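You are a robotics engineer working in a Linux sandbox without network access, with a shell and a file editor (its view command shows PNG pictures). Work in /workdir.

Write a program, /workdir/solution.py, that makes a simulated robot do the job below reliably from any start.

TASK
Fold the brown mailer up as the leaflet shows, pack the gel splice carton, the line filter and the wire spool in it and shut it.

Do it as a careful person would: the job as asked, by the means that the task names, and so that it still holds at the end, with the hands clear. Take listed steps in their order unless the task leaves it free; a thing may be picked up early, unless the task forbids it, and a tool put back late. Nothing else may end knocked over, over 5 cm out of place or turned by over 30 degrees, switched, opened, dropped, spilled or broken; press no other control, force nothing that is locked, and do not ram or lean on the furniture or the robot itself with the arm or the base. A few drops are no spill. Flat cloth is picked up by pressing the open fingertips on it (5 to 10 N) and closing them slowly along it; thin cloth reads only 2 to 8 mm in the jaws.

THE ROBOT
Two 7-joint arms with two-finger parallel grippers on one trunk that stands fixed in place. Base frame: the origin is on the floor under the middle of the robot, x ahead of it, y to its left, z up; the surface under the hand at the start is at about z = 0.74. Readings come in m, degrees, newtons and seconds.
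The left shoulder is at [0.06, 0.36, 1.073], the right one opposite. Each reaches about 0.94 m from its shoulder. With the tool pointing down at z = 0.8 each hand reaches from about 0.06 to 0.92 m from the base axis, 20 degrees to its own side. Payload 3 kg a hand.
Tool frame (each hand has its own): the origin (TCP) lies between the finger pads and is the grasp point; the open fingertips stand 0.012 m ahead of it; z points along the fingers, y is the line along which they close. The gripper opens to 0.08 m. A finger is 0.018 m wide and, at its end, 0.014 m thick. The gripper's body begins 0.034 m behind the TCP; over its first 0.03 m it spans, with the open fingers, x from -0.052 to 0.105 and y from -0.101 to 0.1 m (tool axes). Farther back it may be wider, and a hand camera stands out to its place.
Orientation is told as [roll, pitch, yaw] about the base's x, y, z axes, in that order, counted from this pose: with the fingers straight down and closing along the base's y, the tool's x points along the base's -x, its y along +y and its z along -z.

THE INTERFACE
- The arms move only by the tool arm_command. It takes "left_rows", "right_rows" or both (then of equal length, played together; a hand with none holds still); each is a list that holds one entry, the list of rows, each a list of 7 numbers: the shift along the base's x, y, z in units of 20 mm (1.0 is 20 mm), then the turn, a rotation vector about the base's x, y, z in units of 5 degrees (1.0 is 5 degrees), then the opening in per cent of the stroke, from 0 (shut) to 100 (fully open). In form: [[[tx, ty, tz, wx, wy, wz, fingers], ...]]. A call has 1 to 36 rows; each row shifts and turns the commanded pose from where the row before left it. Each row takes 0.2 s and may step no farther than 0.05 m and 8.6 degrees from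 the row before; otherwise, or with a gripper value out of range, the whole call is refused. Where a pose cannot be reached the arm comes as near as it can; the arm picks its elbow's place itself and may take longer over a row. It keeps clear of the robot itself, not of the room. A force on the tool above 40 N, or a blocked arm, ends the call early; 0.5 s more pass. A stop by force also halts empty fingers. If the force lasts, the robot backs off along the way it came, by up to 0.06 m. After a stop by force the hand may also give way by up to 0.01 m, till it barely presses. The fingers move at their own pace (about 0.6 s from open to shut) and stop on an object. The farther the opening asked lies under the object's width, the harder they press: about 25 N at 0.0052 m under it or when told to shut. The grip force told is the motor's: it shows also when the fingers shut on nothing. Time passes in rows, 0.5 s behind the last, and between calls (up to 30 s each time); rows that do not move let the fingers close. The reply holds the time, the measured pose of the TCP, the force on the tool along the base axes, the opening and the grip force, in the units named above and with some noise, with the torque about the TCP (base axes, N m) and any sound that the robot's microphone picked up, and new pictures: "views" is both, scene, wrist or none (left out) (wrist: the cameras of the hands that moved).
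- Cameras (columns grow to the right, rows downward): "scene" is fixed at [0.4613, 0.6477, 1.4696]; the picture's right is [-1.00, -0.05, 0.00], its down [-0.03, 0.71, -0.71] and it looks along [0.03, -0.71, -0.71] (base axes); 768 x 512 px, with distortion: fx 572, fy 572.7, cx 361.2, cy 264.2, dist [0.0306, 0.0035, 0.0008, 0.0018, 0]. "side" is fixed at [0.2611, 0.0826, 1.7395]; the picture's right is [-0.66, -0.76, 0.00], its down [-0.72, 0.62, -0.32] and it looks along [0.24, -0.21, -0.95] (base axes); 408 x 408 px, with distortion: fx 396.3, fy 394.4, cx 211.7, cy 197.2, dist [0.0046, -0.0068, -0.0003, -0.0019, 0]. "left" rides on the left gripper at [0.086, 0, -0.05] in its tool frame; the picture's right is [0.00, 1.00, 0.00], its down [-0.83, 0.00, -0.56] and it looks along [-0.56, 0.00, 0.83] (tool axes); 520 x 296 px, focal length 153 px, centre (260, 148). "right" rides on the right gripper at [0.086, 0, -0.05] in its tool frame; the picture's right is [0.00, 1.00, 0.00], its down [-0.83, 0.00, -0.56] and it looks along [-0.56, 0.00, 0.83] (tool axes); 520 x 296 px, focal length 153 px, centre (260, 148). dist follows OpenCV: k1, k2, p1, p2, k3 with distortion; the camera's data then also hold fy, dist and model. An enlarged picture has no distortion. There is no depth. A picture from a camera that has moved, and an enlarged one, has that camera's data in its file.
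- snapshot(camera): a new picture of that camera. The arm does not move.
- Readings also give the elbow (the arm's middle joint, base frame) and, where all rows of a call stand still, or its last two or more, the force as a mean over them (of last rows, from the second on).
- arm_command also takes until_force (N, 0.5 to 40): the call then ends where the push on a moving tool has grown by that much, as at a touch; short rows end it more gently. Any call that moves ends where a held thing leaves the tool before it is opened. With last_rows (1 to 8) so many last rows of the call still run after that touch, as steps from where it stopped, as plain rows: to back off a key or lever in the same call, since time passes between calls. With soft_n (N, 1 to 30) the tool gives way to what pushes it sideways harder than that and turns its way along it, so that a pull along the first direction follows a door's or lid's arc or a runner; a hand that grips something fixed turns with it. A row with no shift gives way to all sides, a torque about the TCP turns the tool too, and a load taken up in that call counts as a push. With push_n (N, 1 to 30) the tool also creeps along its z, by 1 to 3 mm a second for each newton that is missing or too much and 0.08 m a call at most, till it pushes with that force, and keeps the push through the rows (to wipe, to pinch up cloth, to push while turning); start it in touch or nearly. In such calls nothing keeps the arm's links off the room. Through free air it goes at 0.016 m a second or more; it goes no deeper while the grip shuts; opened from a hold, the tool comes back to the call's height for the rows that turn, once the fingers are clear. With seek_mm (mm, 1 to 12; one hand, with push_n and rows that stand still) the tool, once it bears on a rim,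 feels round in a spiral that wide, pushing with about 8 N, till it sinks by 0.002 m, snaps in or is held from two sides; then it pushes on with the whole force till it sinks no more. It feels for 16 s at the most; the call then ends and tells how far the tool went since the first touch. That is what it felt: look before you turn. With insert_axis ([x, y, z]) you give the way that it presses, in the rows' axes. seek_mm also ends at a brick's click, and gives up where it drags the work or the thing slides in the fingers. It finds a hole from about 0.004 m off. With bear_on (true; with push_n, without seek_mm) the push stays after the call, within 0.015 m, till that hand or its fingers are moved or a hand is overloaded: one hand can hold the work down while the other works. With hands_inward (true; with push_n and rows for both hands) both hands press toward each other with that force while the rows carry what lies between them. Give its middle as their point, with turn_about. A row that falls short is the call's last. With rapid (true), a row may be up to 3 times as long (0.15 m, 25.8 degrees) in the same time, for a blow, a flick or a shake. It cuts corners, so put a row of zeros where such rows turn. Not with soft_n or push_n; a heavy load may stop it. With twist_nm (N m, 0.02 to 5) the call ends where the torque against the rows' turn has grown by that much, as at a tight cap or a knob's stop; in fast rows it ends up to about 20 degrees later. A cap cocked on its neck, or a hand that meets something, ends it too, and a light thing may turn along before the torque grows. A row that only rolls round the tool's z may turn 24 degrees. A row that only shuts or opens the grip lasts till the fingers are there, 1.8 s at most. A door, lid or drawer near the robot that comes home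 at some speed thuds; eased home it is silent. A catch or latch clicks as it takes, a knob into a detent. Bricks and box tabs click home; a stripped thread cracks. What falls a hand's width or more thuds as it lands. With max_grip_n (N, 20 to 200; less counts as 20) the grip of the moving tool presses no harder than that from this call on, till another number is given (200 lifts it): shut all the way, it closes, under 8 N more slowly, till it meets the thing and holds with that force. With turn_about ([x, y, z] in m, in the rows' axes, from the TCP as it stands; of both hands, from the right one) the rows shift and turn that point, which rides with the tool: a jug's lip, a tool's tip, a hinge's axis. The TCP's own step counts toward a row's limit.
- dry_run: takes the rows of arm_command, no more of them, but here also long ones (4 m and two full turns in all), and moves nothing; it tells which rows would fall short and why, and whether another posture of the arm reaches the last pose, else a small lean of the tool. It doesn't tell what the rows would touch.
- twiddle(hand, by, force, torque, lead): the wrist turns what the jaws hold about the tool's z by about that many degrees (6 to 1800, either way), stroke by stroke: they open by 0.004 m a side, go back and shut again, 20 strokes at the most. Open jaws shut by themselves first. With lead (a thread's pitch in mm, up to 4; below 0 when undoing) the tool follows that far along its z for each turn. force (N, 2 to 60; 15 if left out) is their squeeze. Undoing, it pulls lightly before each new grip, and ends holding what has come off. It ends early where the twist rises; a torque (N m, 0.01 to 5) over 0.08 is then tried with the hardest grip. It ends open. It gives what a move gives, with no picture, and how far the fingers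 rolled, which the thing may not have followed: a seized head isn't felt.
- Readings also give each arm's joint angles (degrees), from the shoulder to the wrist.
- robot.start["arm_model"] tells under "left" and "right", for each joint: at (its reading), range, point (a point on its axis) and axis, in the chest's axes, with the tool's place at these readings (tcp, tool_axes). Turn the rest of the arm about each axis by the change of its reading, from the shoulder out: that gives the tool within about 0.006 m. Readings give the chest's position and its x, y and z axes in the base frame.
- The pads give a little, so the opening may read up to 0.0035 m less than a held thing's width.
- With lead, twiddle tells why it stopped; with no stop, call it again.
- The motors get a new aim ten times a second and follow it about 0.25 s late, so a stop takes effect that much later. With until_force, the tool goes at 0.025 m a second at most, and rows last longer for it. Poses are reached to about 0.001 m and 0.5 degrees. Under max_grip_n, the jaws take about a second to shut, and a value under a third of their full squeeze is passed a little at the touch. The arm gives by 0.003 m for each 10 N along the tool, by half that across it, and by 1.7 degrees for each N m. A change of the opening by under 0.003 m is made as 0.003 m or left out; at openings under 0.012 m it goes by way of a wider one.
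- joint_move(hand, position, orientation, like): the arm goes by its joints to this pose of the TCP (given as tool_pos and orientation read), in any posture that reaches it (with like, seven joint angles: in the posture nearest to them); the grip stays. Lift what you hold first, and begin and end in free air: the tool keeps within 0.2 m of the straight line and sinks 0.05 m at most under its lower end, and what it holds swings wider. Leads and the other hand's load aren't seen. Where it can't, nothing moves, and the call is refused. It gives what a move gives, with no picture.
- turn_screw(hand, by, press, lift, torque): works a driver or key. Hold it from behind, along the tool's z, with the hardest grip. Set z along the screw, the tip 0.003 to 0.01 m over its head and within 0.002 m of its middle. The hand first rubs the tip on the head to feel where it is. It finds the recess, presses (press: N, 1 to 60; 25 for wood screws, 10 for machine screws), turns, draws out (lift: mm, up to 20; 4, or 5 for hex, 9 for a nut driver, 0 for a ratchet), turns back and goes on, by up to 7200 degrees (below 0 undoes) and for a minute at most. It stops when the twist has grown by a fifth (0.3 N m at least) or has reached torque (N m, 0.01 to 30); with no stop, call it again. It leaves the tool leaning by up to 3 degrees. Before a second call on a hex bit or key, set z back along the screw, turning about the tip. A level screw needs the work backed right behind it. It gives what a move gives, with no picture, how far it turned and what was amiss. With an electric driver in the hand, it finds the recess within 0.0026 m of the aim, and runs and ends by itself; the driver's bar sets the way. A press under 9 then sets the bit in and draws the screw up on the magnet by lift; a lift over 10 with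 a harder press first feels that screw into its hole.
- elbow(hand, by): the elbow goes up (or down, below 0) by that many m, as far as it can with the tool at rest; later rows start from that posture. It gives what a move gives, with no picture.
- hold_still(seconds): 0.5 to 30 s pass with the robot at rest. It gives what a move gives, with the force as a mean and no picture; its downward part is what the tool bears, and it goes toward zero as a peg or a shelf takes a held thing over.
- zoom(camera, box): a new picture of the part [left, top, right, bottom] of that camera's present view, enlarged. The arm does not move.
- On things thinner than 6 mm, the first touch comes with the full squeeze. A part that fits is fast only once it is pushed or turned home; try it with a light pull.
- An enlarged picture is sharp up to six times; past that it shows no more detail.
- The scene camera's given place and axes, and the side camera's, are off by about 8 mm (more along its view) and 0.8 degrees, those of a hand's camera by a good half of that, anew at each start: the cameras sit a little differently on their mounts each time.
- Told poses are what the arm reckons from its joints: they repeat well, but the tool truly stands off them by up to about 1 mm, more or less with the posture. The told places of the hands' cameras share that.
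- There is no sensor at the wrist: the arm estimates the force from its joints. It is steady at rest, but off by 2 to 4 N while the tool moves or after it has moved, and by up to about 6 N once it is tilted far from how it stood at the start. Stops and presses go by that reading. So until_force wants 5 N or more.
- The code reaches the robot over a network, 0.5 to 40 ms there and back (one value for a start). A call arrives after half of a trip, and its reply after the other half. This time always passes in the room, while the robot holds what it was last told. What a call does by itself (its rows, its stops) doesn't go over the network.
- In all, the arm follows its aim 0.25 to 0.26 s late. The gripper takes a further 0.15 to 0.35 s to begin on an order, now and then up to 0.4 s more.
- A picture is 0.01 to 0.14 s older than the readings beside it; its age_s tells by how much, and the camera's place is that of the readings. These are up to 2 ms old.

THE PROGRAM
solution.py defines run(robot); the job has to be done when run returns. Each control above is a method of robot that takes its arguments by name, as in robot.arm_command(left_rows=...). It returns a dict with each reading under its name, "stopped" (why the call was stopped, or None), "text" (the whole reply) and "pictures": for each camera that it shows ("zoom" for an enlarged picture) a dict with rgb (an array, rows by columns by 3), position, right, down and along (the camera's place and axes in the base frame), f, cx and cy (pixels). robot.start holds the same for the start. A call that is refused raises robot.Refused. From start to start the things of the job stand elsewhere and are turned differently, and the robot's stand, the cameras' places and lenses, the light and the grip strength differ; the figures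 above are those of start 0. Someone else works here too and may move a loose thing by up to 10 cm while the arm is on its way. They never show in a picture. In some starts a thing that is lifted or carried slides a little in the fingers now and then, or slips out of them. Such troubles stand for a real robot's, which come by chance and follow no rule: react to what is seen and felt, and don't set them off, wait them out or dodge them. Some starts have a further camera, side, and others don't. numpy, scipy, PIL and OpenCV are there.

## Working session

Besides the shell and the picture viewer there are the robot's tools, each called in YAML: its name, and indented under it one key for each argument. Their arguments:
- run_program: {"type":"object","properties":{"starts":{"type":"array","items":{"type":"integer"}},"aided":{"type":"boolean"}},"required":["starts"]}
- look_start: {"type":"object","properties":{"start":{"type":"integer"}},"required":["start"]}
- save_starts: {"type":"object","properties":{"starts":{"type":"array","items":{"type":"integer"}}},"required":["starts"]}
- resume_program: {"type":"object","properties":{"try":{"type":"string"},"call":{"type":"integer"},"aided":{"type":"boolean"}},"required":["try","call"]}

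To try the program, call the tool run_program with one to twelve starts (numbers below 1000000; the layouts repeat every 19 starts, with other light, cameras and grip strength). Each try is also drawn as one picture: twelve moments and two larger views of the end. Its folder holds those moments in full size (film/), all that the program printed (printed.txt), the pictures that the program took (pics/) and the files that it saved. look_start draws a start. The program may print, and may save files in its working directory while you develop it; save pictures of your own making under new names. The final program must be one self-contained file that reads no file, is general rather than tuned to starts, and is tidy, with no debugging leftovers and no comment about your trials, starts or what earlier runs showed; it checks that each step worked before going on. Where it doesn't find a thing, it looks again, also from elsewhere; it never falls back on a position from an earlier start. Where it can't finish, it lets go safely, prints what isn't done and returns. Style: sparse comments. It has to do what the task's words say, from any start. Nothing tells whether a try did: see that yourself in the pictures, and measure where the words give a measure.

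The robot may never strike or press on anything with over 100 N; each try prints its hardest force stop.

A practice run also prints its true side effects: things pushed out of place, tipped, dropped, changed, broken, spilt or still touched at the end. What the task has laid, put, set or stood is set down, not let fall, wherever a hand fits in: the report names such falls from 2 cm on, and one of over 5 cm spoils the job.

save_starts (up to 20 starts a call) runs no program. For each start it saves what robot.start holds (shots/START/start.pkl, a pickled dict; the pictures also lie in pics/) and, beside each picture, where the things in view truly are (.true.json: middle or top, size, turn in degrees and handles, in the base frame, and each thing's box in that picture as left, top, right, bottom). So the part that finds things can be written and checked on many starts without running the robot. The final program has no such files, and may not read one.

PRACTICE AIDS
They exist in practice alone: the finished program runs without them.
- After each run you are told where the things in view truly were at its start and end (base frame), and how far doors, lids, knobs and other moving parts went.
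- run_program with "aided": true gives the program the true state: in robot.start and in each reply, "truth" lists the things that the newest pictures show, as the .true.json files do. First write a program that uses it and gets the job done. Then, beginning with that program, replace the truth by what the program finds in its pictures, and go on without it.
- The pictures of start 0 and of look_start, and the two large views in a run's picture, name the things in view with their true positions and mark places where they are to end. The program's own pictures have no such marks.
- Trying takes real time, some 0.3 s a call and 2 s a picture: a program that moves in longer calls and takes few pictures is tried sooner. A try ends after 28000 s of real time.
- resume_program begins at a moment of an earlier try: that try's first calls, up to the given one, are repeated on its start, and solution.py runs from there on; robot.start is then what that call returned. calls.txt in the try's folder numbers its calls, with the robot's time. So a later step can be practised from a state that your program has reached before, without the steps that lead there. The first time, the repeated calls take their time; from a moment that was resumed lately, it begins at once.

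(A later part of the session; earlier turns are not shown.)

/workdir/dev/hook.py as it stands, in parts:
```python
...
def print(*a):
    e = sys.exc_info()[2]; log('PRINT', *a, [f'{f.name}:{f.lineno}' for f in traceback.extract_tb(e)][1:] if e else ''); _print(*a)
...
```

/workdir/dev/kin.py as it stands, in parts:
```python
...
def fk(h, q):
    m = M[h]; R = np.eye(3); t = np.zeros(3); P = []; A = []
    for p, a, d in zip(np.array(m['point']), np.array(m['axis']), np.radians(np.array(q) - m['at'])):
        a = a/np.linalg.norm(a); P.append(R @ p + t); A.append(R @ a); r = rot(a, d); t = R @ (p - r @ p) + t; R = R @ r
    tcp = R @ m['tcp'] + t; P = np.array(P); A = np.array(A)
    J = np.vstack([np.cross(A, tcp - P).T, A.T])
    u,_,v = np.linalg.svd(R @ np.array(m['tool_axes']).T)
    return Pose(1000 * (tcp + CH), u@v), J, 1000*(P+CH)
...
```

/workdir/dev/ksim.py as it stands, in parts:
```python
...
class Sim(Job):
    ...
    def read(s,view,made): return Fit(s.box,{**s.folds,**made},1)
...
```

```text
truly, parts that move: brown mailer right lid wing turns from 90 (shut) to 0 (open) degrees: 0 at the start, -1.2 to 159.5 on the way, 92.8 at the end; brown mailer left inner wall turns from 90 (shut) to 0 (open) degrees: -0 at the start, -0 to 110.8 on the way, 88.5 at the end; brown mailer left wall top turns from 90 (shut) to 0 (open) degrees: -0 at the start, -0 to 97.9 on the way, 90.9 at the end; brown mailer left outer wall turns from 90 (shut) to 0 (open) degrees: -0 at the start, -0 to 90.4 on the way, 89.6 at the end; brown mailer left back ear turns from 90 (shut) to 0 (open) degrees: 0 at the start, 0 to 156.1 on the way, 89.5 at the end; brown mailer tuck flap turns from 90 (shut) to 0 (open) degrees: -0 at the start, -0.8 to 115.2 on the way, 88.1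 at the end; brown mailer right back ear turns from 90 (shut) to 0 (open) degrees: 0 at the start, 0 to 155.6 on the way, 89.5 at the end; brown mailer lid turns from 90 (shut) to 0 (open) degrees: -0 at the start, -12 to 91.5 on the way, 91.5 at the end
DONE

start 87: the program ran to its end; ended at 715 s after 388 calls; force stops 0; side effects: none; picture: runs/082_start87/film.png
truly, at the start (base frame, m): brown mailer middle [0.38, -0.103, 0.741], turned -72.0 degrees; gel splice carton middle [0.611, -0.259, 0.748], turned -18.0 degrees; brown mailer inside top [0.384, -0.102, 0.743], turned -72.0 degrees; line filter middle [0.416, -0.4, 0.749], turned -45.0 degrees; wire spool middle [0.492, 0.223, 0.748], turned 154.0 degrees; brown mailer right inner wall middle [0.44, -0.289, 0.741], turned to -0.0 degrees (shut 90.0, open 0.0); brown mailer right wall top middle [0.429, -0.255, 0.741], turned to -0.0 degrees (shut 90.0, open 0.0); brown mailer right outer wall middle [0.417, -0.219, 0.741], turned to -0.0 degrees (shut 90.0, open 0.0); brown mailer right back ear middle [0.493, -0.18, 0.741], turned to 0.0 degrees (shut 90.0, open 0.0); brown mailer right front ear middle [0.334, -0.231, 0.741], turned to -0.0 degrees (shut 90.0, open 0.0); brown mailer left lid wing middle [0.509, 0.045, 0.741], turned to 0.0 degrees (shut 90.0, open 0.0); brown mailer right lid wing middle [0.571, -0.148, 0.741], turned to 0.0 degrees (shut 90.0, open 0.0); brown mailer tuck flap middle [0.616, -0.027, 0.741], turned to -0.0 degrees (shut 90.0, open 0.0); brown mailer left back ear middle [0.426, 0.025, 0.741], turned to 0.0 degrees (shut 90.0, open 0.0); brown mailer back wall middle [0.461, -0.077, 0.741], turned to -0.0 degrees (shut 90.0, open 0.0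); brown mailer lid middle [0.54, -0.052, 0.741], turned to -0.0 degrees (shut 90.0, open 0.0)
truly, at the end (base frame, m): brown mailer middle [0.384, -0.026, 0.741], turned -87.0 degrees; gel splice carton middle [0.384, -0.049, 0.751], turned 3.0 degrees; brown mailer inside top [0.388, -0.026, 0.743], turned -87.0 degrees; line filter middle [0.38, -0.004, 0.752], turned 2.0 degrees; wire spool middle [0.378, -0.051, 0.768], turned -170.0 degrees; brown mailer left wall top middle [0.38, 0.059, 0.808], turned to 91.7 degrees (shut 90.0, open 0.0); brown mailer lid middle [0.385, -0.026, 0.806], turned to 91.5 degrees (shut 90.0, open 0.0); brown mailer left lid wing middle [0.383, 0.048, 0.782], turned to 97.8 degrees (shut 90.0, open 0.0); brown mailer left inner wall middle [0.38, 0.055, 0.776], turned to 87.7 degrees (shut 90.0, open 0.0); brown mailer left outer wall middle [0.38, 0.063, 0.775], turned to 89.6 degrees (shut 90.0, open 0.0); brown mailer left back ear middle [0.409, 0.06, 0.773], turned to 89.5 degrees (shut 90.0, open 0.0); brown mailer left front ear middle [0.351, 0.058, 0.774], turned to 89.4 degrees (shut 90.0, open 0.0); brown mailer right wall top middle [0.388, -0.111, 0.808], turned to 91.0 degrees (shut 90.0, open 0.0); brown mailer back wall middle [0.435, -0.024, 0.775], turned to 91.0 degrees (shut 90.0, open 0.0); brown mailer tuck flap middle [0.335, -0.028, 0.774], turned to 88.1 degrees (shut 90.0, open 0.0); brown mailer front wall middle [0.332, -0.028, 0.775], turned to 89.4 degrees (shut 90.0, open 0.0)
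truly, parts that move: brown mailer right inner wall turns from 90 (shut) to 0 (open) degrees: -0 at the start, -0 to 113.8 on the way, 88.4 at the end; brown mailer right wall top turns from 90 (shut) to 0 (open) degrees: -0 at the start, -0.1 to 96.8 on the way, 91 at the end; brown mailer right outer wall turns from 90 (shut) to 0 (open) degrees: -0 at the start, -0 to 90.5 on the way, 89.6 at the end; brown mailer right back ear turns from 90 (shut) to 0 (open) degrees: 0 at the start, 0 to 154.2 on the way, 89.5 at the end; brown mailer right front ear turns from 90 (shut) to 0 (open) degrees: -0 at the start, -18.8 to 158.4 on the way, 89.7 at the end; brown mailer left lid wing turns from 90 (shut) to 0 (open) degrees: 0 at the start, -2.5 to 164.4 on the way, 97.8 at the end; brown mailer right lid wing turns from 90 (shut) to 0 (open) degrees: 0 at the start, -0.4 to 161.7 on the way, 94.9 at the end; brown mailer tuck flap turns from 90 (shut) to 0 (open) degrees: -0 at the start, -0 to 115 on the way, 88.1 at the end
DONE
```

```bash
cd /workdir; dev/sum 82; dev/lg 82 start60 | cut -c1-220 | sed -n '/raise the back/,$p' | head -70
```

```text
== start50 push6 park3 front=84/84 t282 TROUBLE 394 Trouble('failed: pack the gel splice carton') []
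   ! 75 row 10 (right hand): the force on the tool passed its limit at 
PRINT raise the front wall: a hand ran into something ['front:1398', 'place_blank:1021', 'push:1585', 'push:1045', 'feel_table:1586', 'feel_table:1034
PRINT pack the gel splice carton: the gel splice carton is not in the mailer ['pack:1452']
PRINT pack the gel splice carton: the gel splice carton cannot be gripped ['pack:1445', 'take:960']
PRINT pack the gel splice carton: the gel splice carton cannot be gripped ['pack:1445', 'take:960']
PRINT pack the gel splice carton: the gel splice carton cannot be gripped ['pack:1445', 'take:960']
== start52 push3 park1 front=84/84 t164 DONE
   ! 44 row 10 (right hand): the force on the tool passed its limit at 
PRINT raise the front wall: a hand ran into something ['front:1398', 'place_blank:1021', 'push:1585', 'push:1045', 'feel_table:1586', 'feel_table:1034
== start53 push4 park2 front=85/85 t208 DONE
   ! 59 row 11 (left hand): the force on the tool passed its limit at 4
PRINT raise the front wall: a hand ran into something ['front:1398', 'place_blank:1021', 'push:1585', 'push:1045', 'feel_table:1586', 'feel_table:1034
   ! 79 row 10 (left hand): the force on the tool passed its limit at 4
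PRINT raise the front wall: a hand ran into something ['front:1398', 'place_blank:1021', 'push:1585', 'push:1045', 'feel_table:1586', 'feel_table:1034
== start54 push3 park2 front=85/85 t190 DONE
== start58 push3 park1 front=84/84 t160 DONE
   ! 41 row 10 (left hand): the force on the tool passed its limit at 4
PRINT raise the front wall: a hand ran into something ['front:1398', 'place_blank:1021', 'push:1585', 'push:1045', 'feel_table:1586', 'feel_table:1034
== start59 push6 park3 front=83/83 t301 DONE
== start60 push7 park2 front=85/85 t265 TROUBLE 452 Trouble('failed: pack the gel splice carton') []
   ! 81 row 11 (right hand): the force on the tool passed its limit at 
PRINT raise the front wall: a hand ran into something ['front:1398', 'place_blank:1021', 'push:1585', 'push:1045', 'feel_table:1586', 'feel_table:1034
PRINT lock the right side: the right hand is held up ['side:1437', 'roll_side:1260', 'insist:195']
PRINT lock the right side: the mailer does not look as it should ['recover:1504', 'locate:745']
PRINT lock the left side: the mailer does not look as it should ['side:1442', 'locate:745']
PRINT pack the gel splice carton: the gel splice carton does not go in ['pack:1449', 'put_in:1304']
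PRINT pack the gel splice carton: the gel splice carton does not go in ['pack:1449', 'put_in:1304']
PRINT pack the gel splice carton: the gel splice carton does not go in ['pack:1449', 'put_in:1304']
   ! 425 heard: thud
PRINT pack the gel splice carton: the gel splice carton is not found ['pack:1445', 'take:946', 'seek:791']
== start62 push2 park2 front=84/84 t141 DONE
== start64 push4 park2 front=85/84 t197 DONE
== start66 push3 park1 front=85/85 t160 DONE
== start70 push2 park0 front=85/84 t130 DONE
== start87 push2 park0 front=85/85 t125 DONE
## 202 raise the back wall -> 4 t422
   ! 219 row 5 (right hand): the force on the tool changed by as much as
PRINT lock the right side: the right hand is held up ['side:1437', 'roll_side:1260', 'insist:195']
joint_move 223 right [59.7, -37.7, -49.6, 157.7, -34.9, 54.6, -6.4] [7.7, -26.3, 5.1, 160.0, 3.0, 46.0, -34.9]
226 seen [-30.4 90.1] -0.9 a0.35 m9866 err [-3.4 -1.9] 0.1 front=83/84 back=93/44 lid=-5/32 RO=90 RW=-3/1 RT=90 RI=90
228 seen [-31.4 91.4] -0.9 a0.62 m8827 err [-4.4 -0.6] 0.1 front=85/84 back=97/44 lid=-8/32 RO=48 RW=3/1 RT=90 RI=90
230 seen [-34.8 147.2] -8.2 a0.42 m6018 err [-15.6 53.6] -7.2 front=85/84 back=84/44 lid=-8/32 RO=90 RW=-6/1 RT=90 RI=90
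PRINT lock the right side: the mailer does not look as it should ['recover:1504', 'locate:745']
233 seen [-30.5 89.7] -1.0 a0.38 m9803 err [-3.5 -2.3] 0.0 front=84/84 back=93/44 lid=-4/32 RO=90 RW=-3/1 RT=90 RI=90
235 seen [-28. 91.4] -0.8 a0.70 m2011 err [-1. -0.6] 0.2 front=85/84 back=74/44 lid=-15/32 RO=52 RW=-3/1 RT=90 RI=90
   ! 246 row 5 (right hand): the held thing left the tool; the commanded
   ! 253 row 5 (right hand): the held thing left the tool; the commanded
   ! 258 heard: click
joint_move 267 left [-28.7, -41.2, 36.1, 165.0, 29.2, 53.8, -63.3] [3.5, -34.7, 0.5, 166.3, 0.4, 48.3, -41.3]
joint_move 273 right [56.8, -44.5, -46.9, 162.8, -37.4, 57.1, -3.4] [8.7, -32.9, 5.6, 164.9, 4.0, 48.0, -34.1]
276 seen [-30.2 92.6] -1.0 a0.99 m133 err [-1.2 -2.4] 0.0 front=89 back=47 lid=14/16 RW=-1/1
## 277 lock the right side -> 5 t547
283 seen [-29.5 92.3] -1.0 a0.96 m2703 err [-0.5 -0.6] -0.0 front=89 back=47/46 lid=13/15 RW=-2/1
   ! 311 row 4 (left hand): the held thing left the tool; the commanded 
   ! 314 heard: click
joint_move 328 left [47.5, -47.8, -47.8, 163.8, -39.2, 59.4, -11.8] [4.0, -34.9, -0.1, 166.3, 0.3, 48.6, -41.1]
331 seen [-24.1 82.6] 4.3 a0.42 m9076 err [4.4 7.3] 5.3 front=89/89 back=36/16 lid=2/26 RW=-9
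333 seen [-27.3 77.7] -1.0 a0.59 m1806 err [0.6 2.8] -0.0 front=89/89 back=27/16 lid=-11 RW=-5
335 seen [-25.7 76.6] 0.3 a0.39 m2014 err [2.3 1.7] 1.4 front=89/89 back=23/16 lid=-6/26 RW=-13
PRINT lock the left side: the mailer does not look as it should ['side:1442', 'locate:745']
338 seen [-33. 81.6] -6.5 a0.35 m5595 err [-5.7 6.1] -5.5 front=89/89 back=33/16 lid=-5/26 RW=9/-1 LO=90 LT=90/92 LI=90
340 seen [-30.5 76.7] -1.4 a0.58 m2220 err [-2.5 1.8] -0.4 front=90/89 back=25/16 lid=-13 RW=-3 LO=90/90 LT=90/92 LI=90/87
342 seen [-30.3 70.1] -1.7 a0.76 m239 err [-2.1 -4.9] -0.7 front=89/89 back=4/16 lid=19/26 RW=-6/-1 LO=90 LT=90/92 LI=90
344 seen [-27.2 70.5] -0.7 a0.65 m2929 err [0.9 -4.4] 0.3 front=104/89 back=6 lid=17 RW=-5/-1
346 seen [-26.6 80. ] -0.8 a0.56 m1113 err [1.4 5.1] 0.2 front=88/89 back=6 lid=4 RW=-6/-1
348 seen [-27.2 71. ] -1.2 a0.75 m294 err [0.9 -3.9] -0.1 front=89 back=5 lid=17 RW=-5/-1
## 349 lock the left side -> 6 t664
352 spot gel splice carton [541.6 -302.2] 0.95 [-0.4 -0.2]
   ! 360 row 6 (right hand): the force on the tool changed by as much as
PRINT pack the gel splice carton: the gel splice carton does not go in ['pack:1449', 'put_in:1304']
369 seen [-115.8 120.7] -21.9 a0.75 m455 err [-0.5 -3.7] 0.1 front=95/89 back=0 lid=24 RW=-4/-1
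372 spot gel splice carton False 0 False
374 spot gel splice carton [334.8 -252.7] 0.99 [-0.2 0.3]
376 spot gel splice carton [334.6 -252.4] 0.96 [-0.4 0.6]
387 spot gel splice carton [363.2 -190.2] 0.95 [-1.8 0.8]
park gel splice carton [252.4 49.4] [190.2 78. ]
389 spot gel splice carton [363.9 -190.5] 0.94 [-1.1 0.5]
   ! 397 row 7 (right hand): the force on the tool changed by as much as
PRINT pack the gel splice carton: the gel splice carton does not go in ['pack:1449', 'put_in:1304']
   ! 401 row 7 (right hand): the force on the tool changed by as much as
407 seen [-182. 197.3] -43.6 a0.74 m481 err [0.4 -3.4] -0.6 front=89/89 back=1 lid=23/24 RW=-3/-1
410 spot gel splice carton [289.9 -138.7] 1.04 [-0.1 1.3]
412 spot gel splice carton [289.7 -139. ] 0.97 [-0.3 1. ]
   ! 420 row 7 (right hand): the force on the tool changed by as much as
PRINT pack the gel splice carton: the gel splice carton does not go in ['pack:1449', 'put_in:1304']
   ! 425 heard: thud
joint_move 428 right [58.5, -12.6, -31.4, 145.6, -9.1, 45.7, -10.8] [8.5, -11.5, 19.0, 145.5, 4.9, 45.7, -21.1]
431 seen [-218.6 292.2] -65.6 a0.75 m2311 err [-0.4 -2.8] -0.5 front=84/89 back=1/16 lid=22/24 RW=-4/-1
434 spot gel splice carton False 0 False
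436 spot gel splice carton False 0 False
439 spot gel splice carton False 0 False
442 spot gel splice carton False 0 False
445 spot gel splice carton False 0 False
448 spot gel splice carton False 0 False
451 spot gel splice carton False 0 False
PRINT pack the gel splice carton: the gel splice carton is not found ['pack:1445', 'take:946', 'seek:791']
TROUBLE 452 Trouble('failed: pack the gel splice carton') []
```

View /workdir/runs/082_start60/film.png

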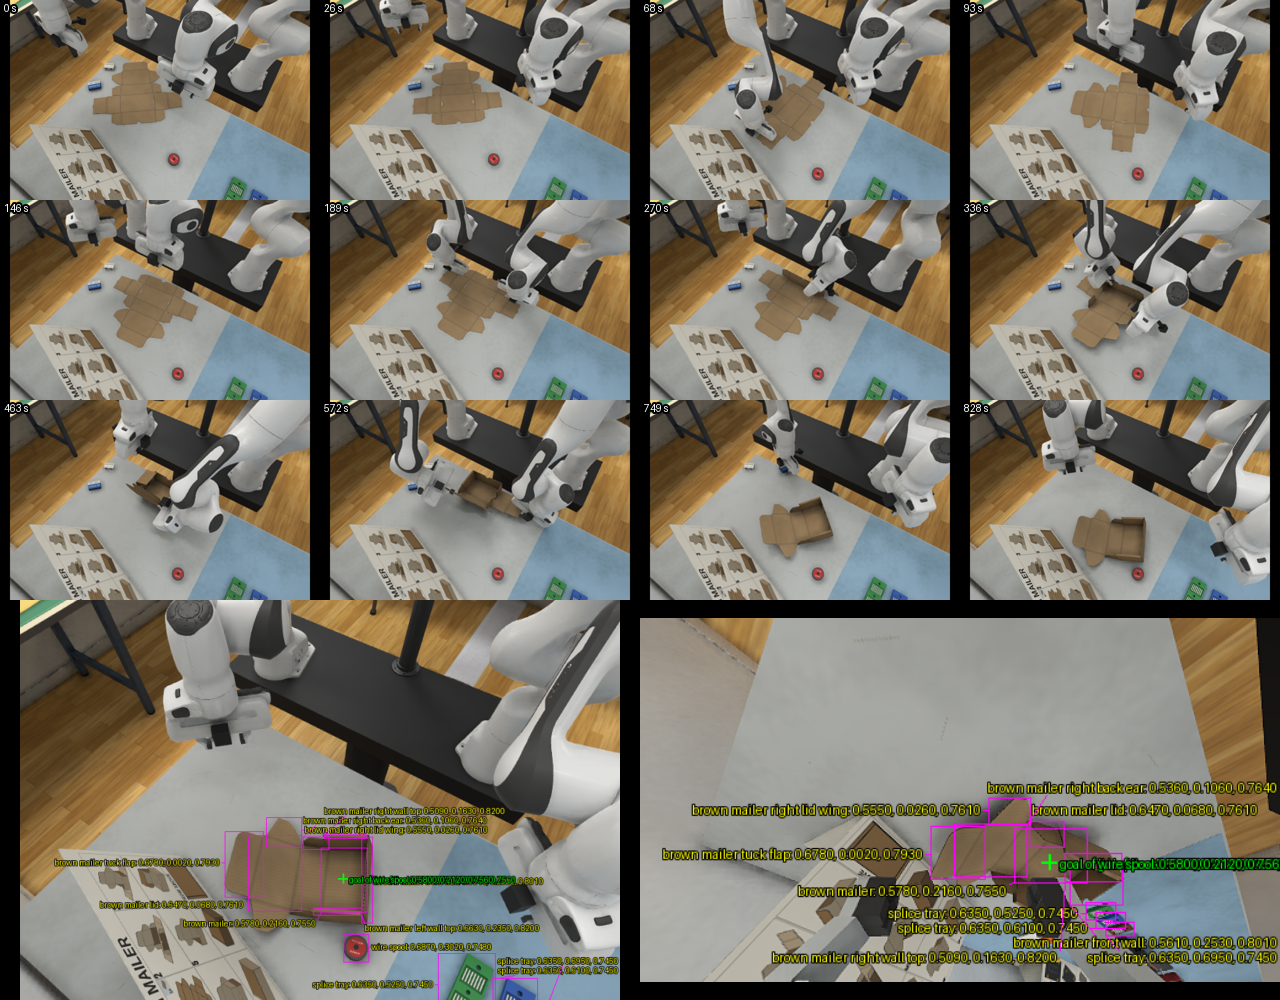

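```bash
cd /workdir && dev/lg 82 start60 | cut -c1-220 | sed -n '/fold in the left ears/,/^226/p'; for s in 50 59 62 64 87; do dev/lg 82 start$s | cut -c1-220 | sed -n '/fold in the left ears/,/lock the right/p' | grep -v joint_move; done; sed -n 186,222p runs/082_start60/calls.txt | cut -c1-200; ls runs/082_start60/pics | tail -40 | head -30 | tr '\n' ' '
```

```text
## 182 fold in the left ears -> 3 t383
189 seen [-24.5 150.8] -0.7 a0.98 m3060 err [-0.5 -1.1] -0.7 front=85/84
201 seen [-27.5 144. ] -1.1 a0.93 m85 err [-1.5 -1.9] -0.0 front=85/85 back=89/90 lid=-12/-13 RO=17 RW=1/1
## 202 raise the back wall -> 4 t422
   ! 219 row 5 (right hand): the force on the tool changed by as much as
PRINT lock the right side: the right hand is held up ['side:1437', 'roll_side:1260', 'insist:195']
joint_move 223 right [59.7, -37.7, -49.6, 157.7, -34.9, 54.6, -6.4] [7.7, -26.3, 5.1, 160.0, 3.0, 46.0, -34.9]
226 seen [-30.4 90.1] -0.9 a0.35 m9866 err [-3.4 -1.9] 0.1 front=83/84 back=93/44 lid=-5/32 RO=90 RW=-3/1 RT=90 RI=90
## 210 fold in the left ears -> 3 t397
217 seen [ 3. 105.5] -0.3 a0.98 m1002 err [1.2 -0.1] -0.5 front=85/84
231 seen [0.6 99.5] -0.4 a0.91 m24 err [-0.2 -1.2] -0.5 front=85/84 back=88/89 lid=-11/-12 RO=16 RW=1/1
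## 232 raise the back wall -> 4 t437
   ! 249 row 5 (right hand): the held thing left the tool; the commanded
   ! 254 heard: click
272 seen [0.3 96.3] 1.1 a0.97 m0 err [-0.5 -1.3] 0.0 front=89 back=86 lid=0/-1 RW=2/1
## 273 lock the right side -> 5 t507
## 216 fold in the left ears -> 3 t417
224 seen [4.3 78. ] 0.3 a0.98 m358 err [0.1 -0.9] 0.5 front=87/85
236 seen [2.5 70.6] 0.5 a0.87 m21 err [0.3 -2.3] 0.7 front=86/84 back=89/90 lid=-11/-13 RO=15 RW=2/1
## 237 raise the back wall -> 4 t456
   ! 254 row 2 (right hand): the held thing left the tool; the commanded
   ! 259 heard: click
277 seen [2.4 67.7] 2.3 a0.95 m68 err [-0.8 -2.1] 0.4 front=86 back=85 lid=2/-1 RW=2/1
## 278 lock the right side -> 5 t523
## 128 fold in the left ears -> 3 t254
135 seen [-25.4 103.8] -0.0 a0.98 m604 err [-1.1 0.2] -0.2 front=84/84
147 seen [-27.1 96.2] 0.9 a0.95 m24 err [-0.8 -1.4] -0.3 front=85/84 back=87/88 lid=-10/-11 RO=16 RW=1/1
## 148 raise the back wall -> 4 t292
   ! 165 row 5 (right hand): the held thing left the tool; the commanded
   ! 171 heard: click
188 seen [-27.3 92.8] 2.7 a0.98 m153 err [-1. -1.7] -0.5 front=89 back=86 lid=1/-1 RW=2/1
## 189 lock the right side -> 5 t358
## 166 fold in the left ears -> 3 t310
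173 seen [-25.3 105.3] 0.0 a0.98 m55 err [1.3 1.1] 0.3 front=84/83
187 seen [-30.1 102. ] 0.6 a0.91 m63 err [-1.4 1.8] -0.2 front=86/85 back=89/89 lid=-12/-12 RO=15 RW=1/1
## 188 raise the back wall -> 4 t348
   ! 201 row 3 (right hand): the held thing left the tool; the commanded
   ! 206 row 5 (right hand): the held thing left the tool; the commanded
   ! 212 heard: click
229 seen [-29.4 98.9] 3.6 a0.96 m0 err [-1.6 1.7] -0.2 front=90 back=85 lid=1/-1 RW=1/0
## 230 lock the right side -> 5 t419
## 117 fold in the left ears -> 3 t240
124 seen [25.5 150.9] -0.1 a0.98 m3240 err [0.5 0.3] -0.1 front=84/83
138 seen [28.6 143. ] 0.1 a0.96 m65 err [0.6 -0.5] 0.1 front=86/85 back=87/88 lid=-10/-11 RO=16 RW=1/1
## 139 raise the back wall -> 4 t281
   ! 156 row 4 (right hand): the held thing left the tool; the commanded
   ! 165 heard: click
183 seen [29.2 138.6] 2.2 a0.97 m0 err [1.2 0. ] 0.2 front=89 back=85 lid=0/-1 RW=1/1
## 184 lock the right side -> 5 t357
186 391.4 s arm_command
187 392.2 s arm_command
188 394.0 s arm_command
189 394.1 s zoom
190 397.9 s arm_command
191 400.4 s arm_command
192 401.6 s arm_command
193 403.1 s arm_command
194 405.8 s arm_command
195 411.5 s arm_command
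196 413.7 s arm_command
197 415.2 s arm_command
198 416.1 s arm_command
199 418.7 s arm_command
200 420.6 s arm_command
201 420.6 s zoom
202 421.8 s hold_still
203 424.8 s arm_command
204 426.5 s arm_command
205 429.2 s arm_command
206 430.8 s arm_command
207 432.7 s arm_command
208 434.5 s arm_command
209 436.9 s arm_command
210 438.8 s arm_command
211 440.4 s arm_command
212 441.9 s arm_command
213 443.4 s arm_command
214 445.0 s arm_command
215 446.7 s arm_command
216 448.5 s arm_command
217 449.6 s arm_command
218 450.8 s arm_command
219 453.4 s arm_command
220 454.6 s arm_command
221 455.6 s hold_still
222 458.2 s arm_command
392_zoom.json 392_zoom.png 394_zoom.json 394_zoom.png 399_zoom.json 399_zoom.png 416_zoom.json 416_zoom.png 419_zoom.json 419_zoom.png 422_zoom.json 422_zoom.png 424_zoom.json 424_zoom.png 435_zoom.json 435_zoom.png 437_zoom.json 437_zoom.png 456_zoom.json 456_zoom.png 459_zoom.json 459_zoom.png 461_zoom.json 461_zoom.png 481_zoom.json 481_zoom.png 484_zoom.json 484_zoom.png 486_zoom.json 486_zoom.png 
```

```bash
cd /workdir && for s in 50 52 53 58 60 59 64; do echo == $s; dev/lg 82 start$s | sed -n '/^table/,/raise the front wall ->/p' | grep -v 'joint_move\|spot\|changed by' | cut -c1-110 | sed -e 's/PRINT.*/PRINT/; s/ a[01]\.[0-9]* m.*//' | tr '\n' '|'; echo; done; TRACE="{'roll_side':'right'}" dev/mk 4 4 82 202 60
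```

```text
== 50
table (-332, 404) 335.3 (1+101j) 104.67410918750602|## 14 find the mailer and the parts -> 0 t22|park line filter [295.3 219.6] [359.7 261.3]|30 seen [-43.9 218.6] -121.8|park wire spool [-260.1 270. ] [-315.7 358. ]|45 seen [-42.3 218. ] -121.8|push {'left': (-209+86j)} (-9+170j) -93|floor left 0.5|54 seen [-1.5 182.1] -95.0|park gel splice carton [288.7 359.8] [328.7 391.3]|71 seen [-2.9 183.1] -94.8|push {'right': (231+72j)} (-34+223j) -50|   ! 75 row 10 (right hand): the force on the tool passed its limit at |PRINT|81 seen [-1.2 182.3] -94.8|push {'right': (232+71j)} (-33+222j) -50|floor right 0.7|90 seen [-31. 228.5] -51.6|push {'left': (-99+430j)} (-18+133j) -6|floor left 0.8|104 seen [-28.6 136.1] -5.5|push {'left': (-221+221j)} (-16+119j) 4|floor left 0.8|115 seen [-17. 119.3] 3.9|push {'left': (-210+174j), 'right': (169+200j)} (-17+101j) 0|floor left 0.6|floor right 0.7|128 seen [-21.8 99.6] -0.5|150 seen [-18.9 103.1] 0.3|## 151 raise the front wall -> 1 t282|
== 52
table (-332, 412) 236.1 (5+101j) 150.0|## 14 find the mailer and the parts -> 0 t22|park line filter [258.8 126.2] [367. 239.3]|29 seen [ 7.7 137.9] -27.4|push {'left': (-138+292j)} (10+92j) -3|floor left -0.1|39 seen [24.1 92.2] -2.6|push {'left': (-168+33j), 'right': (212+16j)} (24+101j) 0|floor left 0.1|   ! 44 row 10 (right hand): the force on the tool passed its limit at |PRINT|52 seen [22.8 93.2] -2.9|push {'left': (-169+33j), 'right': (210+16j)} (23+101j) 0|floor left 0.0|floor right 0.3|64 seen [22. 101.3] 0.4|86 seen [22.3 105.5] -0.4|## 87 raise the front wall -> 1 t164|
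== 53
table (-436, 308) 287.5 (-25+101j) 150.0|## 14 find the mailer and the parts -> 0 t22|park gel splice carton [275.8 78. ] [267. 309.3]|38 seen [-76.3 108.4] -20.9|park line filter [186.8 210.4] [186.3 409.3]|56 seen [-76.4 108.2] -20.9|push {'left': (-252+90j)} (3+105j) -2|   ! 59 row 11 (left hand): the force on the tool passed its limit at 4|PRINT|66 seen [-72.9 110.6] -20.2|push {'left': (-248+90j)} (-0+107j) -3|floor left 0.4|76 seen [-1. 109.7] -1.9|push {'left': (-189+184j), 'right': (190+171j)} (-1+101j) 0|   ! 79 row 10 (left hand): the force on the tool passed its limit at 4|PRINT|88 seen [-1.4 109.9] -1.9|push {'left': (-190+184j), 'right': (190+172j)} (-1+101j) 0|floor left 0|floor right 0|98 seen [ 0.4 101.7] 0.0|120 seen [-0.3 105.4] -1.0|## 121 raise the front wall -> 1 t208|
== 58
table (-332, 412) 237.9 (5+101j) 150.0|## 14 find the mailer and the parts -> 0 t22|park gel splice carton [269. 207.] [331. 268.7]|30 seen [-24.3 125.7] -11.2|push {'left': (-207+230j)} (-12+104j) 0|floor left 0.5|38 seen [-12.6 104.9] 0.5|push {'left': (-203+171j), 'right': (177+174j)} (-13+101j) 0|   ! 41 row 10 (left hand): the force on the tool passed its limit at 4|PRINT|52 seen [-13.1 106.6] 0.6|push {'left': (-204+173j), 'right': (176+177j)} (-13+101j) 0|floor left 0.3|floor right 0.6|64 seen [-12.8 100.7] -0.3|85 seen [-11.3 105.1] 0.9|## 86 raise the front wall -> 1 t160|
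== 60
table (-380, 364) 285.1 (-25+101j) 150.0|## 14 find the mailer and the parts -> 0 t24|park wire spool [-257.7 359.1] [-302.7 400.8]|31 seen [46.7 209.5] -140.9|push {'right': (247+280j)} (-49+195j) -95|floor right 0.4|40 seen [-45.1 197.5] -94.2|push {'right': (39+392j)} (-89+149j) -64|floor right 0|49 seen [-89.8 151.4] -63.3|push {'right': (-64-60j)} (-4+167j) -20|floor right 0|59 seen [-35.4 191.1] -26.2|push {'left': (-184+342j)} (-4+129j) 6|floor left 0|68 seen [-6.8 131.4] 7.1|push {'left': (-14+431j)} (-5+99j) 0|floor left 0|76 seen [-7.2 96.5] 1.9|push {'left': (-196+22j), 'right': (184+33j)} (-7+101j) 0|floor left 0.0|   ! 81 row 11 (right hand): the force on the tool passed its limit at |PRINT|90 seen [-7.2 96.2] 2.1|push {'left': (-195+21j), 'right': (184+33j)} (-7+101j) 0|floor left 0.2|floor right 0.4|103 seen [-5.7 102. ] -0.3|124 seen [-4.7 105.1] 0.3|## 125 raise the front wall -> 1 t265|
== 59
table (-332, 412) 384.1 (5+101j) 78.0|## 14 find the mailer and the parts -> 0 t23|park gel splice carton [338. 106.1] [371. 260.]|29 seen [ 8.4 290.5] 167.4|park line filter [260.9 101.6] [330. 378.7]|44 seen [ 8.4 290.2] 167.4|park wire spool [-222.7 137.8] [-313.2 370. ]|70 seen [ 8.6 290.4] 167.4|push {'right': (218+313j)} (15+204j) 124|floor right 0|78 seen [11.8 233.4] 146.9|push {'right': (218+183j)} (5+182j) 121|floor right 0|87 seen [-0.4 185.8] 127.7|push {'left': (-180+300j)} (56+174j) 101|floor left 0.4|99 seen [52.4 179.1] 100.6|push {'left': (-169+44j)} (45+217j) 55|floor left 0.3|112 seen [66.5 217.7] 58.3|push {'right': (216+308j)} (-23+126j) 17|floor right 0|123 seen [-14.3 156.1] 29.4|push {'right': (125+316j)} (-18+100j) -1|floor right 0.1|133 seen [-30.5 100.1] -1.5|155 seen [-29.7 105.2] -0.7|## 156 raise the front wall -> 1 t301|
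== 64
table (-428, 316) 336.8 (-25+101j) 103.1589891019845|## 14 find the mailer and the parts -> 0 t22|park gel splice carton [224. 144.1] [271. 311.]|30 seen [-125.3 154.7] 7.1|park line filter [99.3 295.6] [192.2 417.7]|47 seen [-125.4 155. ] 7.1|push {'left': (-290+217j)} (14+144j) 7|floor left 0.4|56 seen [ 4.6 143.8] 0.3|push {'right': (159+227j)} (-64+129j) 1|floor right 0.5|65 seen [-64.2 134.4] 1.0|push {'left': (-100+430j)} (-58+96j) -1|floor left 0.5|74 seen [-58.8 95.8] 0.5|push {'left': (-248+26j), 'right': (132+30j)} (-59+101j) 0|floor left 0.0|floor right 0.5|86 seen [-58.2 102.2] 0.3|108 seen [-56.8 106.8] 1.5|## 109 raise the front wall -> 1 t197|
undefined exp run
```

resume_program:
  try: "082_start60"
  call: 202
  aided: true

```text
start 60: the program ran to its end; ended at 490 s after 73 calls; force stops 1, the hardest at 40 N; side effects: none; picture: runs/083_start60/film.png
truly, at the start (base frame, m): brown mailer middle [0.496, -0.047, 0.741], turned 129.0 degrees; gel splice carton middle [0.542, -0.302, 0.748], turned -42.0 degrees; brown mailer inside top [0.493, -0.05, 0.743], turned 129.0 degrees; line filter middle [0.393, -0.323, 0.749], turned 117.0 degrees; wire spool middle [0.645, 0.257, 0.748], turned -103.0 degrees; brown mailer right front ear middle [0.493, 0.089, 0.741], turned to -0.0 degrees (shut 90.0, open 0.0); brown mailer right wall top middle [0.396, 0.076, 0.741], turned to -0.0 degrees (shut 90.0, open 0.0); brown mailer right inner wall middle [0.373, 0.104, 0.741], turned to -0.0 degrees (shut 90.0, open 0.0); brown mailer right outer wall middle [0.419, 0.048, 0.741], turned to -0.0 degrees (shut 90.0, open 0.0); brown mailer left inner wall middle [0.619, -0.198, 0.741], turned to -0.0 degrees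 (shut 90.0, open 0.0); brown mailer left wall top middle [0.596, -0.17, 0.741], turned to -0.0 degrees (shut 90.0, open 0.0); brown mailer left back ear middle [0.499, -0.183, 0.741], turned to 0.0 degrees (shut 90.0, open 0.0); brown mailer front wall middle [0.562, 0.006, 0.741], turned to 0.0 degrees (shut 90.0, open 0.0); brown mailer left lid wing middle [0.429, -0.232, 0.741], turned to 0.0 degrees (shut 90.0, open 0.0); brown mailer left outer wall middle [0.573, -0.142, 0.741], turned to -0.0 degrees (shut 90.0, open 0.0); brown mailer right back ear middle [0.363, -0.016, 0.741], turned to 0.0 degrees (shut 90.0, open 0.0)
truly, at the end (base frame, m): brown mailer middle [0.429, 0.028, 0.741], turned -89.0 degrees; gel splice carton middle [0.542, -0.302, 0.748], turned -42.0 degrees; brown mailer inside top [0.433, 0.028, 0.743], turned -89.0 degrees; line filter middle [0.393, -0.323, 0.749], turned 117.0 degrees; wire spool middle [0.687, 0.302, 0.748], turned -74.0 degrees; brown mailer tuck flap middle [0.494, 0.028, 0.938], turned to -0.0 degrees (shut 90.0, open 0.0); brown mailer right lid wing middle [0.488, -0.073, 0.858], turned to 1.1 degrees (shut 90.0, open 0.0); brown mailer lid middle [0.488, 0.028, 0.858], turned to -1.1 degrees (shut 90.0, open 0.0); brown mailer right wall top middle [0.429, -0.058, 0.808], turned to 92.1 degrees (shut 90.0, open 0.0); brown mailer left lid wing middle [0.487, 0.13, 0.858], turned to -1.3 degrees (shut 90.0, open 0.0); brown mailer left inner wall middle [0.427, 0.222, 0.744], turned to 1.0 degrees (shut 90.0, open 0.0); brown mailer right outer wall middle [0.429, -0.061, 0.775], turned to 89.6 degrees (shut 90.0, open 0.0); brown mailer right inner wall middle [0.429, -0.054, 0.776], turned to 87.2 degrees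 (shut 90.0, open 0.0); brown mailer right back ear middle [0.46, -0.057, 0.775], turned to 89.4 degrees (shut 90.0, open 0.0); brown mailer right front ear middle [0.4, -0.058, 0.774], turned to 89.4 degrees (shut 90.0, open 0.0); brown mailer left wall top middle [0.427, 0.187, 0.742], turned to 0.9 degrees (shut 90.0, open 0.0)
truly, parts that move: brown mailer right front ear turns from 90 (shut) to 0 (open) degrees: -0 at the start, -17 to 162.8 on the way, 89.4 at the end; brown mailer right wall top turns from 90 (shut) to 0 (open) degrees: -0 at the start, -0 to 98.5 on the way, 92.1 at the end; brown mailer right inner wall turns from 90 (shut) to 0 (open) degrees: -0 at the start, -0 to 116.7 on the way, 87.2 at the end; brown mailer right outer wall turns from 90 (shut) to 0 (open) degrees: -0 at the start, -0 to 90.5 on the way, 89.6 at the end; brown mailer left inner wall turns from 90 (shut) to 0 (open) degrees: -0 at the start, -0 to 2.7 on the way, 1 at the end; brown mailer left wall top turns from 90 (shut) to 0 (open) degrees: -0 at the start, -0.1 to 3.2 on the way, 0.9 at the end; brown mailer left back ear turns from 90 (shut) to 0 (open) degrees: 0 at the start, 0 to 151.4 on the way, 88.1 at the end; brown mailer front wall turns from 90 (shut) to 0 (open) degrees: 0 at the start, 0 to 142.6 on the way, 88.5 at the end
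DONE
```

```bash
cd /workdir; dev/lg | cut -c1-200 | sed -e 's/ RW=[0-9]*//' | head -48
```

```text
runs/083_start60
.204 l[-72 75 155] w2.8/29 F[2 5 26] r[265 -5 121] w0.0/22 F[-1 -2 0] box [1 1 2] 0.0 t0 back=89 lid=-12 RO=16 lid@[ 1 66 117]
.206 l[-72 75 155] w2.8/30 F[2 6 27] r[261 -5 21] w0.0/22 F[1 -3 1] box [1 1 2] 0.0 t0 back=89 lid=-12 RO=16 lid@[ 0 66 117]
.208 l[-72 75 154] w2.8/29 F[1 6 25] r[227 -5 50] w0.0/23 F[2 -3 0] box [1 1 2] 0.0 t0 back=89 lid=-12 RO=24 RT=3 RI=3 lid@[ 0 66 117]
.210 l[-72 75 154] w2.8/29 F[1 5 23] r[187 -5 90] w0.0/23 F[2 -4 1] box [1 1 2] 0.0 t0 back=88 lid=-12 RO=41 RT=11 RI=10 lid@[ 0 66 117]
.212 l[-72 75 154] w2.8/29 F[1 5 23] r[163 -6 95] w39.8/0 F[3 -4 0] box [1 0 2] 0.0 t0 back=88 lid=-12 RO=65 RT=6 RI=6 lid@[ 0 65 117]
.214 l[-72 75 154] w2.8/29 F[2 5 25] r[146 -5 83] w69.7/0 F[3 -4 1] box [1 0 2] 0.0 t0 back=88 lid=-11 RO=80 RT=5 RI=4 lid@[ 0 66 117]
.216 l[-72 74 154] w2.8/29 F[1 6 23] r[109 -5 84] w63.6/0 F[4 -4 1] box [0 0 2] -1.0 t0 front=85 lid=-11 RT=13 RI=10 lid@[ 0 65 117]
.218 l[-72 74 154] w2.8/29 F[2 5 24] r[91 -5 72] w67.5/0 F[5 -5 3] box [0 -1 2] -1.0 t0 front=85 back=88 lid=-11 RT=44 RI=13 lid@[ 0 65 117]
.220 l[-72 74 154] w2.8/29 F[2 5 24] r[79 -5 61] w67.5/1 F[3 -4 3] box [0 -1 2] -1.0 t0 front=85 back=88 lid=-11 RT=74 RI=10 lid@[ 0 65 117]
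.222 l[-72 74 154] w2.8/29 F[2 5 24] r[72 -5 53] w61.6/0 F[1 -6 2] box [0 -1 2] -1.0 t0 front=85 back=88 lid=-11 RT=93 RI=9 lid@[ 0 65 117]
.224 l[-72 74 154] w2.8/29 F[1 5 24] r[73 -5 48] w51.0/0 F[2 -3 2] box [0 -1 1] 0.0 t0 front=86 back=88 lid=-11 RT=97 RI=23 lid@[ 0 65 117]
.226 l[-72 74 154] w2.8/29 F[2 5 24] r[74 -5 46] w39.2/1 F[0 -2 3] box [0 -1 2] -1.0 t0 front=86 back=87 lid=-10 RT=98 RI=37 lid@[ 0 65 117]
.228 l[-72 74 154] w2.8/29 F[2 5 23] r[74 -5 49] w33.6/1 F[-1 -3 1] box [0 -1 2] 0.0 t0 front=86 back=87 lid=-10 RT=98 RI=46 lid@[ 0 65 117]
.230 l[-72 74 154] w2.8/29 F[2 5 22] r[75 -5 52] w37.8/1 F[-2 -3 0] box [0 -1 2] 0.0 t0 front=86 back=87 lid=-10 RT=98 RI=52 lid@[ 0 65 117]
.232 l[-72 74 154] w2.8/29 F[2 5 22] r[79 -5 51] w28.3/3 F[-6 -3 1] box [1 -1 2] 0.0 t0 front=86 back=87 lid=-10 RT=98 RI=64 lid@[ 0 65 117]
.234 l[-71 74 154] w2.8/29 F[2 5 26] r[83 -5 52] w23.0/10 F[-8 -2 0] box [3 -2 2] 1.0 t0 front=86 back=86 lid=-9 RT=83 RI=84 lid@[ 1 66 117]
   ! 235 row 5 (right hand): the held thing left the tool; the commanded
.236 l[-71 74 154] w2.8/28 F[3 6 26] r[86 -5 52] w13.7/2 F[-2 0 2] box [2 -2 2] 0.0 t0 front=85 back=86 lid=-9 RT=70 RI=108 lid@[ 1 66 117]
.238 l[-71 74 154] w2.8/29 F[2 5 24] r[86 -4 51] w14.6/0 F[0 -1 0] box [2 -2 2] 0.0 t0 front=85 back=86 lid=-9 RT=70 RI=107 lid@[ 1 66 117]
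.240 l[-72 75 154] w2.8/29 F[1 5 23] r[86 -5 51] w8.7/28 F[4 -6 1] box [1 -3 2] 0.0 t0 front=85 back=85 lid=-9 RT=63 RI=117 lid@[ 0 66 117]
.242 l[-73 75 154] w2.8/29 F[-1 5 22] r[86 -1 51] w9.0/29 F[ 8 -11 5] box [2 -1 2] 1.0 t0 front=85 back=85 lid=-8 RT=63 RI=117 lid@[-1 68 117]
.244 l[-73 75 154] w2.8/29 F[-1 6 22] r[86 0 50] w9.5/8 F[7 -8 3] box [2 -1 2] 2.0 t0 front=85 back=85 lid=-8 RT=68 RI=112 lid@[-1 68 117]
   ! 245 heard: click
.246 l[-73 75 153] w2.8/29 F[-1 4 25] r[86 2 42] w9.8/8 F[6 -5 12] box [2 -1 1] 2.0 t0 front=87 back=86 lid=-9 RT=80 RI=100 lid@[-1 68 117]
.248 l[-73 75 153] w2.8/29 F[-1 4 24] r[85 3 36] w9.8/8 F[11 -8 29] box [2 -1 1] 2.0 t0 front=88 back=86 lid=-10 RT=91 RI=90 lid@[-1 68 117]
.250 l[-73 75 153] w2.8/28 F[-1 4 24] r[85 3 36] w9.8/8 F[7 -4 11] box [1 -1 1] 2.0 t0 front=88 back=86 lid=-10 RT=91 RI=90 lid@[-1 68 117]
.252 l[-73 75 153] w2.8/29 F[-1 4 24] r[85 3 36] w13.7/0 F[6 -5 12] box [1 -1 1] 1.0 t0 front=88 back=86 lid=-10 RT=91 RI=88 lid@[-1 68 117]
.254 l[-73 74 153] w2.8/29 F[-1 4 24] r[84 3 35] w13.7/0 F[8 -7 28] box [1 -1 1] 1.0 t0 front=88 back=86 lid=-10 RT=92 RI=88 lid@[-1 67 117]
.256 l[-70 71 145] w49.6/0 F[1 1 1] r[84 3 35] w13.7/0 F[8 -8 28] box [1 -1 1] 2.0 t0 front=88 back=86 RT=92 RI=88 lid@[-1 60 118]
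.258 l[-111 77 173] w49.6/0 F[2 1 0] r[84 3 35] w13.7/0 F[8 -9 28] box [1 -1 1] 2.0 t0 front=88 back=86 RT=92 RI=88 lid@[-1 60 118]
.260 l[-310 -28 235] w49.6/0 F[1 0 0] r[84 3 35] w13.7/0 F[6 -8 28] box [1 0 1] 2.0 t0 front=88 back=86 RT=92 RI=87 lid@[-2 60 118]
joint_move 261 left [-29.3, -32.0, 35.4, 160.4, 24.3, 49.8, -58.7] [3.8, -27.8, 0.0, 161.2, 0.0, 46.5, -41.4]
.263 l[-309 -26 241] w49.6/0 F[1 0 1] r[83 4 35] w31.6/0 F[4 -8 28] box [1 0 1] 2.0 t0 front=88 back=86 RT=92 RI=87 lid@[-2 59 118]
.265 l[-309 -26 240] w49.6/0 F[1 -1 1] r[86 -7 110] w31.6/0 F[0 -1 0] box [0 0 1] 2.0 t0 front=88 back=87 RT=92 RI=87 lid@[-2 59 118]
.267 l[-309 -26 240] w49.6/0 F[1 -1 1] r[86 -8 129] w31.6/0 F[-1 -4 0] box [0 0 1] 2.0 t0 front=88 back=87 RT=92 RI=87 lid@[-2 59 118]
.270 l[-309 -26 240] w49.6/0 F[0 1 1] r[311 -15 241] w31.6/0 F[-1 -2 1] box [0 0 1] 2.0 t0 RT=92 RI=87
joint_move 271 right [53.1, -34.2, -43.1, 158.4, -28.9, 52.0, -11.2] [7.5, -26.2, 5.1, 159.8, 3.5, 46.2, -35.5]
274 seen [-28.8 141.9] 0.5 a0.96 m0 err [-0.8 -2. ] -0.5 front=89 back=86 lid=0/-1/1
## 275 lock the right side -> 5 t490
DONE
```

```bash
cd /workdir && python3 - <<'E'
exec(open('dev/kin.py').read())
for l in open('runs/082_start60/joints.txt'):
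    n,st,ql,qr=eval(l)
    if 196<=n<=222: print(n,st[-3:],fk('left',np.array(ql))[0].p.round(1),fk('right',np.array(qr))[0].p.round(1))
E
```

```text
196 ['insist', 'go', 'move'] [504.8  97.4 894.9] [379.7 -24.6 799.4]
197 ['grip', 'go', 'move'] [505.4  98.2 895.2] [380.7 -24.6 799.4]
198 ['withdraw', 'go', 'move'] [504.8  97.5 895.1] [376.8 -11.5 846.5]
199 ['withdraw', 'travel', 'move'] [505.   97.8 894.3] [ 416.2 -285.4  979.6]
200 ['look', 'travel', 'move'] [504.8  97.6 894.5] [ 436.5  -74.8 1039. ]
203 ['roll_side', 'travel', 'move'] [505.6  97.9 894.5] [ 419.3 -237.4  860.6]
204 ['roll_side', 'go', 'move'] [504.4  97.5 894.3] [ 418.9 -234.1  760.5]
205 ['roll_side', 'go', 'move'] [504.5  97.2 894.2] [ 419.8 -199.   790.4]
206 ['roll_side', 'go', 'move'] [505.6  97.9 894.5] [ 420.8 -159.1  829.9]
207 ['insist', 'go', 'move'] [505.7  97.8 894.6] [ 420.7 -135.7  835.1]
208 ['insist', 'go', 'move'] [505.6  97.9 894.5] [ 421.7 -119.2  822.9]
209 ['insist', 'go', 'move'] [505.3  97.7 894.7] [422.1 -81.7 824. ]
210 ['insist', 'go', 'move'] [505.6  97.9 894.5] [422.9 -63.4 811.7]
211 ['insist', 'go', 'move'] [505.6  97.9 894.5] [422.1 -51.  800.1]
212 ['insist', 'go', 'move'] [505.6  97.9 894.5] [422.5 -46.2 792.9]
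213 ['insist', 'go', 'move'] [504.5  97.2 894.2] [422.1 -45.4 787.6]
214 ['insist', 'go', 'move'] [505.2  98.9 893.9] [423.3 -45.9 787.1]
215 ['insist', 'go', 'move'] [505.2  98.9 893.9] [422.3 -46.3 788.7]
216 ['insist', 'go', 'move'] [505.3  98.8 894. ] [422.4 -48.  791.9]
217 ['insist', 'go', 'move'] [505.6  98.3 894.1] [422.7 -51.6 791.3]
218 ['insist', 'go', 'move'] [504.9  97.3 893.8] [422.9 -56.3 791.9]
219 ['insist', 'go', 'move'] [504.9  98.  893.9] [422.7 -57.6 790.4]
220 ['release', 'go', 'move'] [503.2  97.9 881.7] [422.3 -48.7 850.7]
222 ['over', 'travel', 'move'] [501.2  97.5 872.5] [ 409.5 -283.2  980.3]
```

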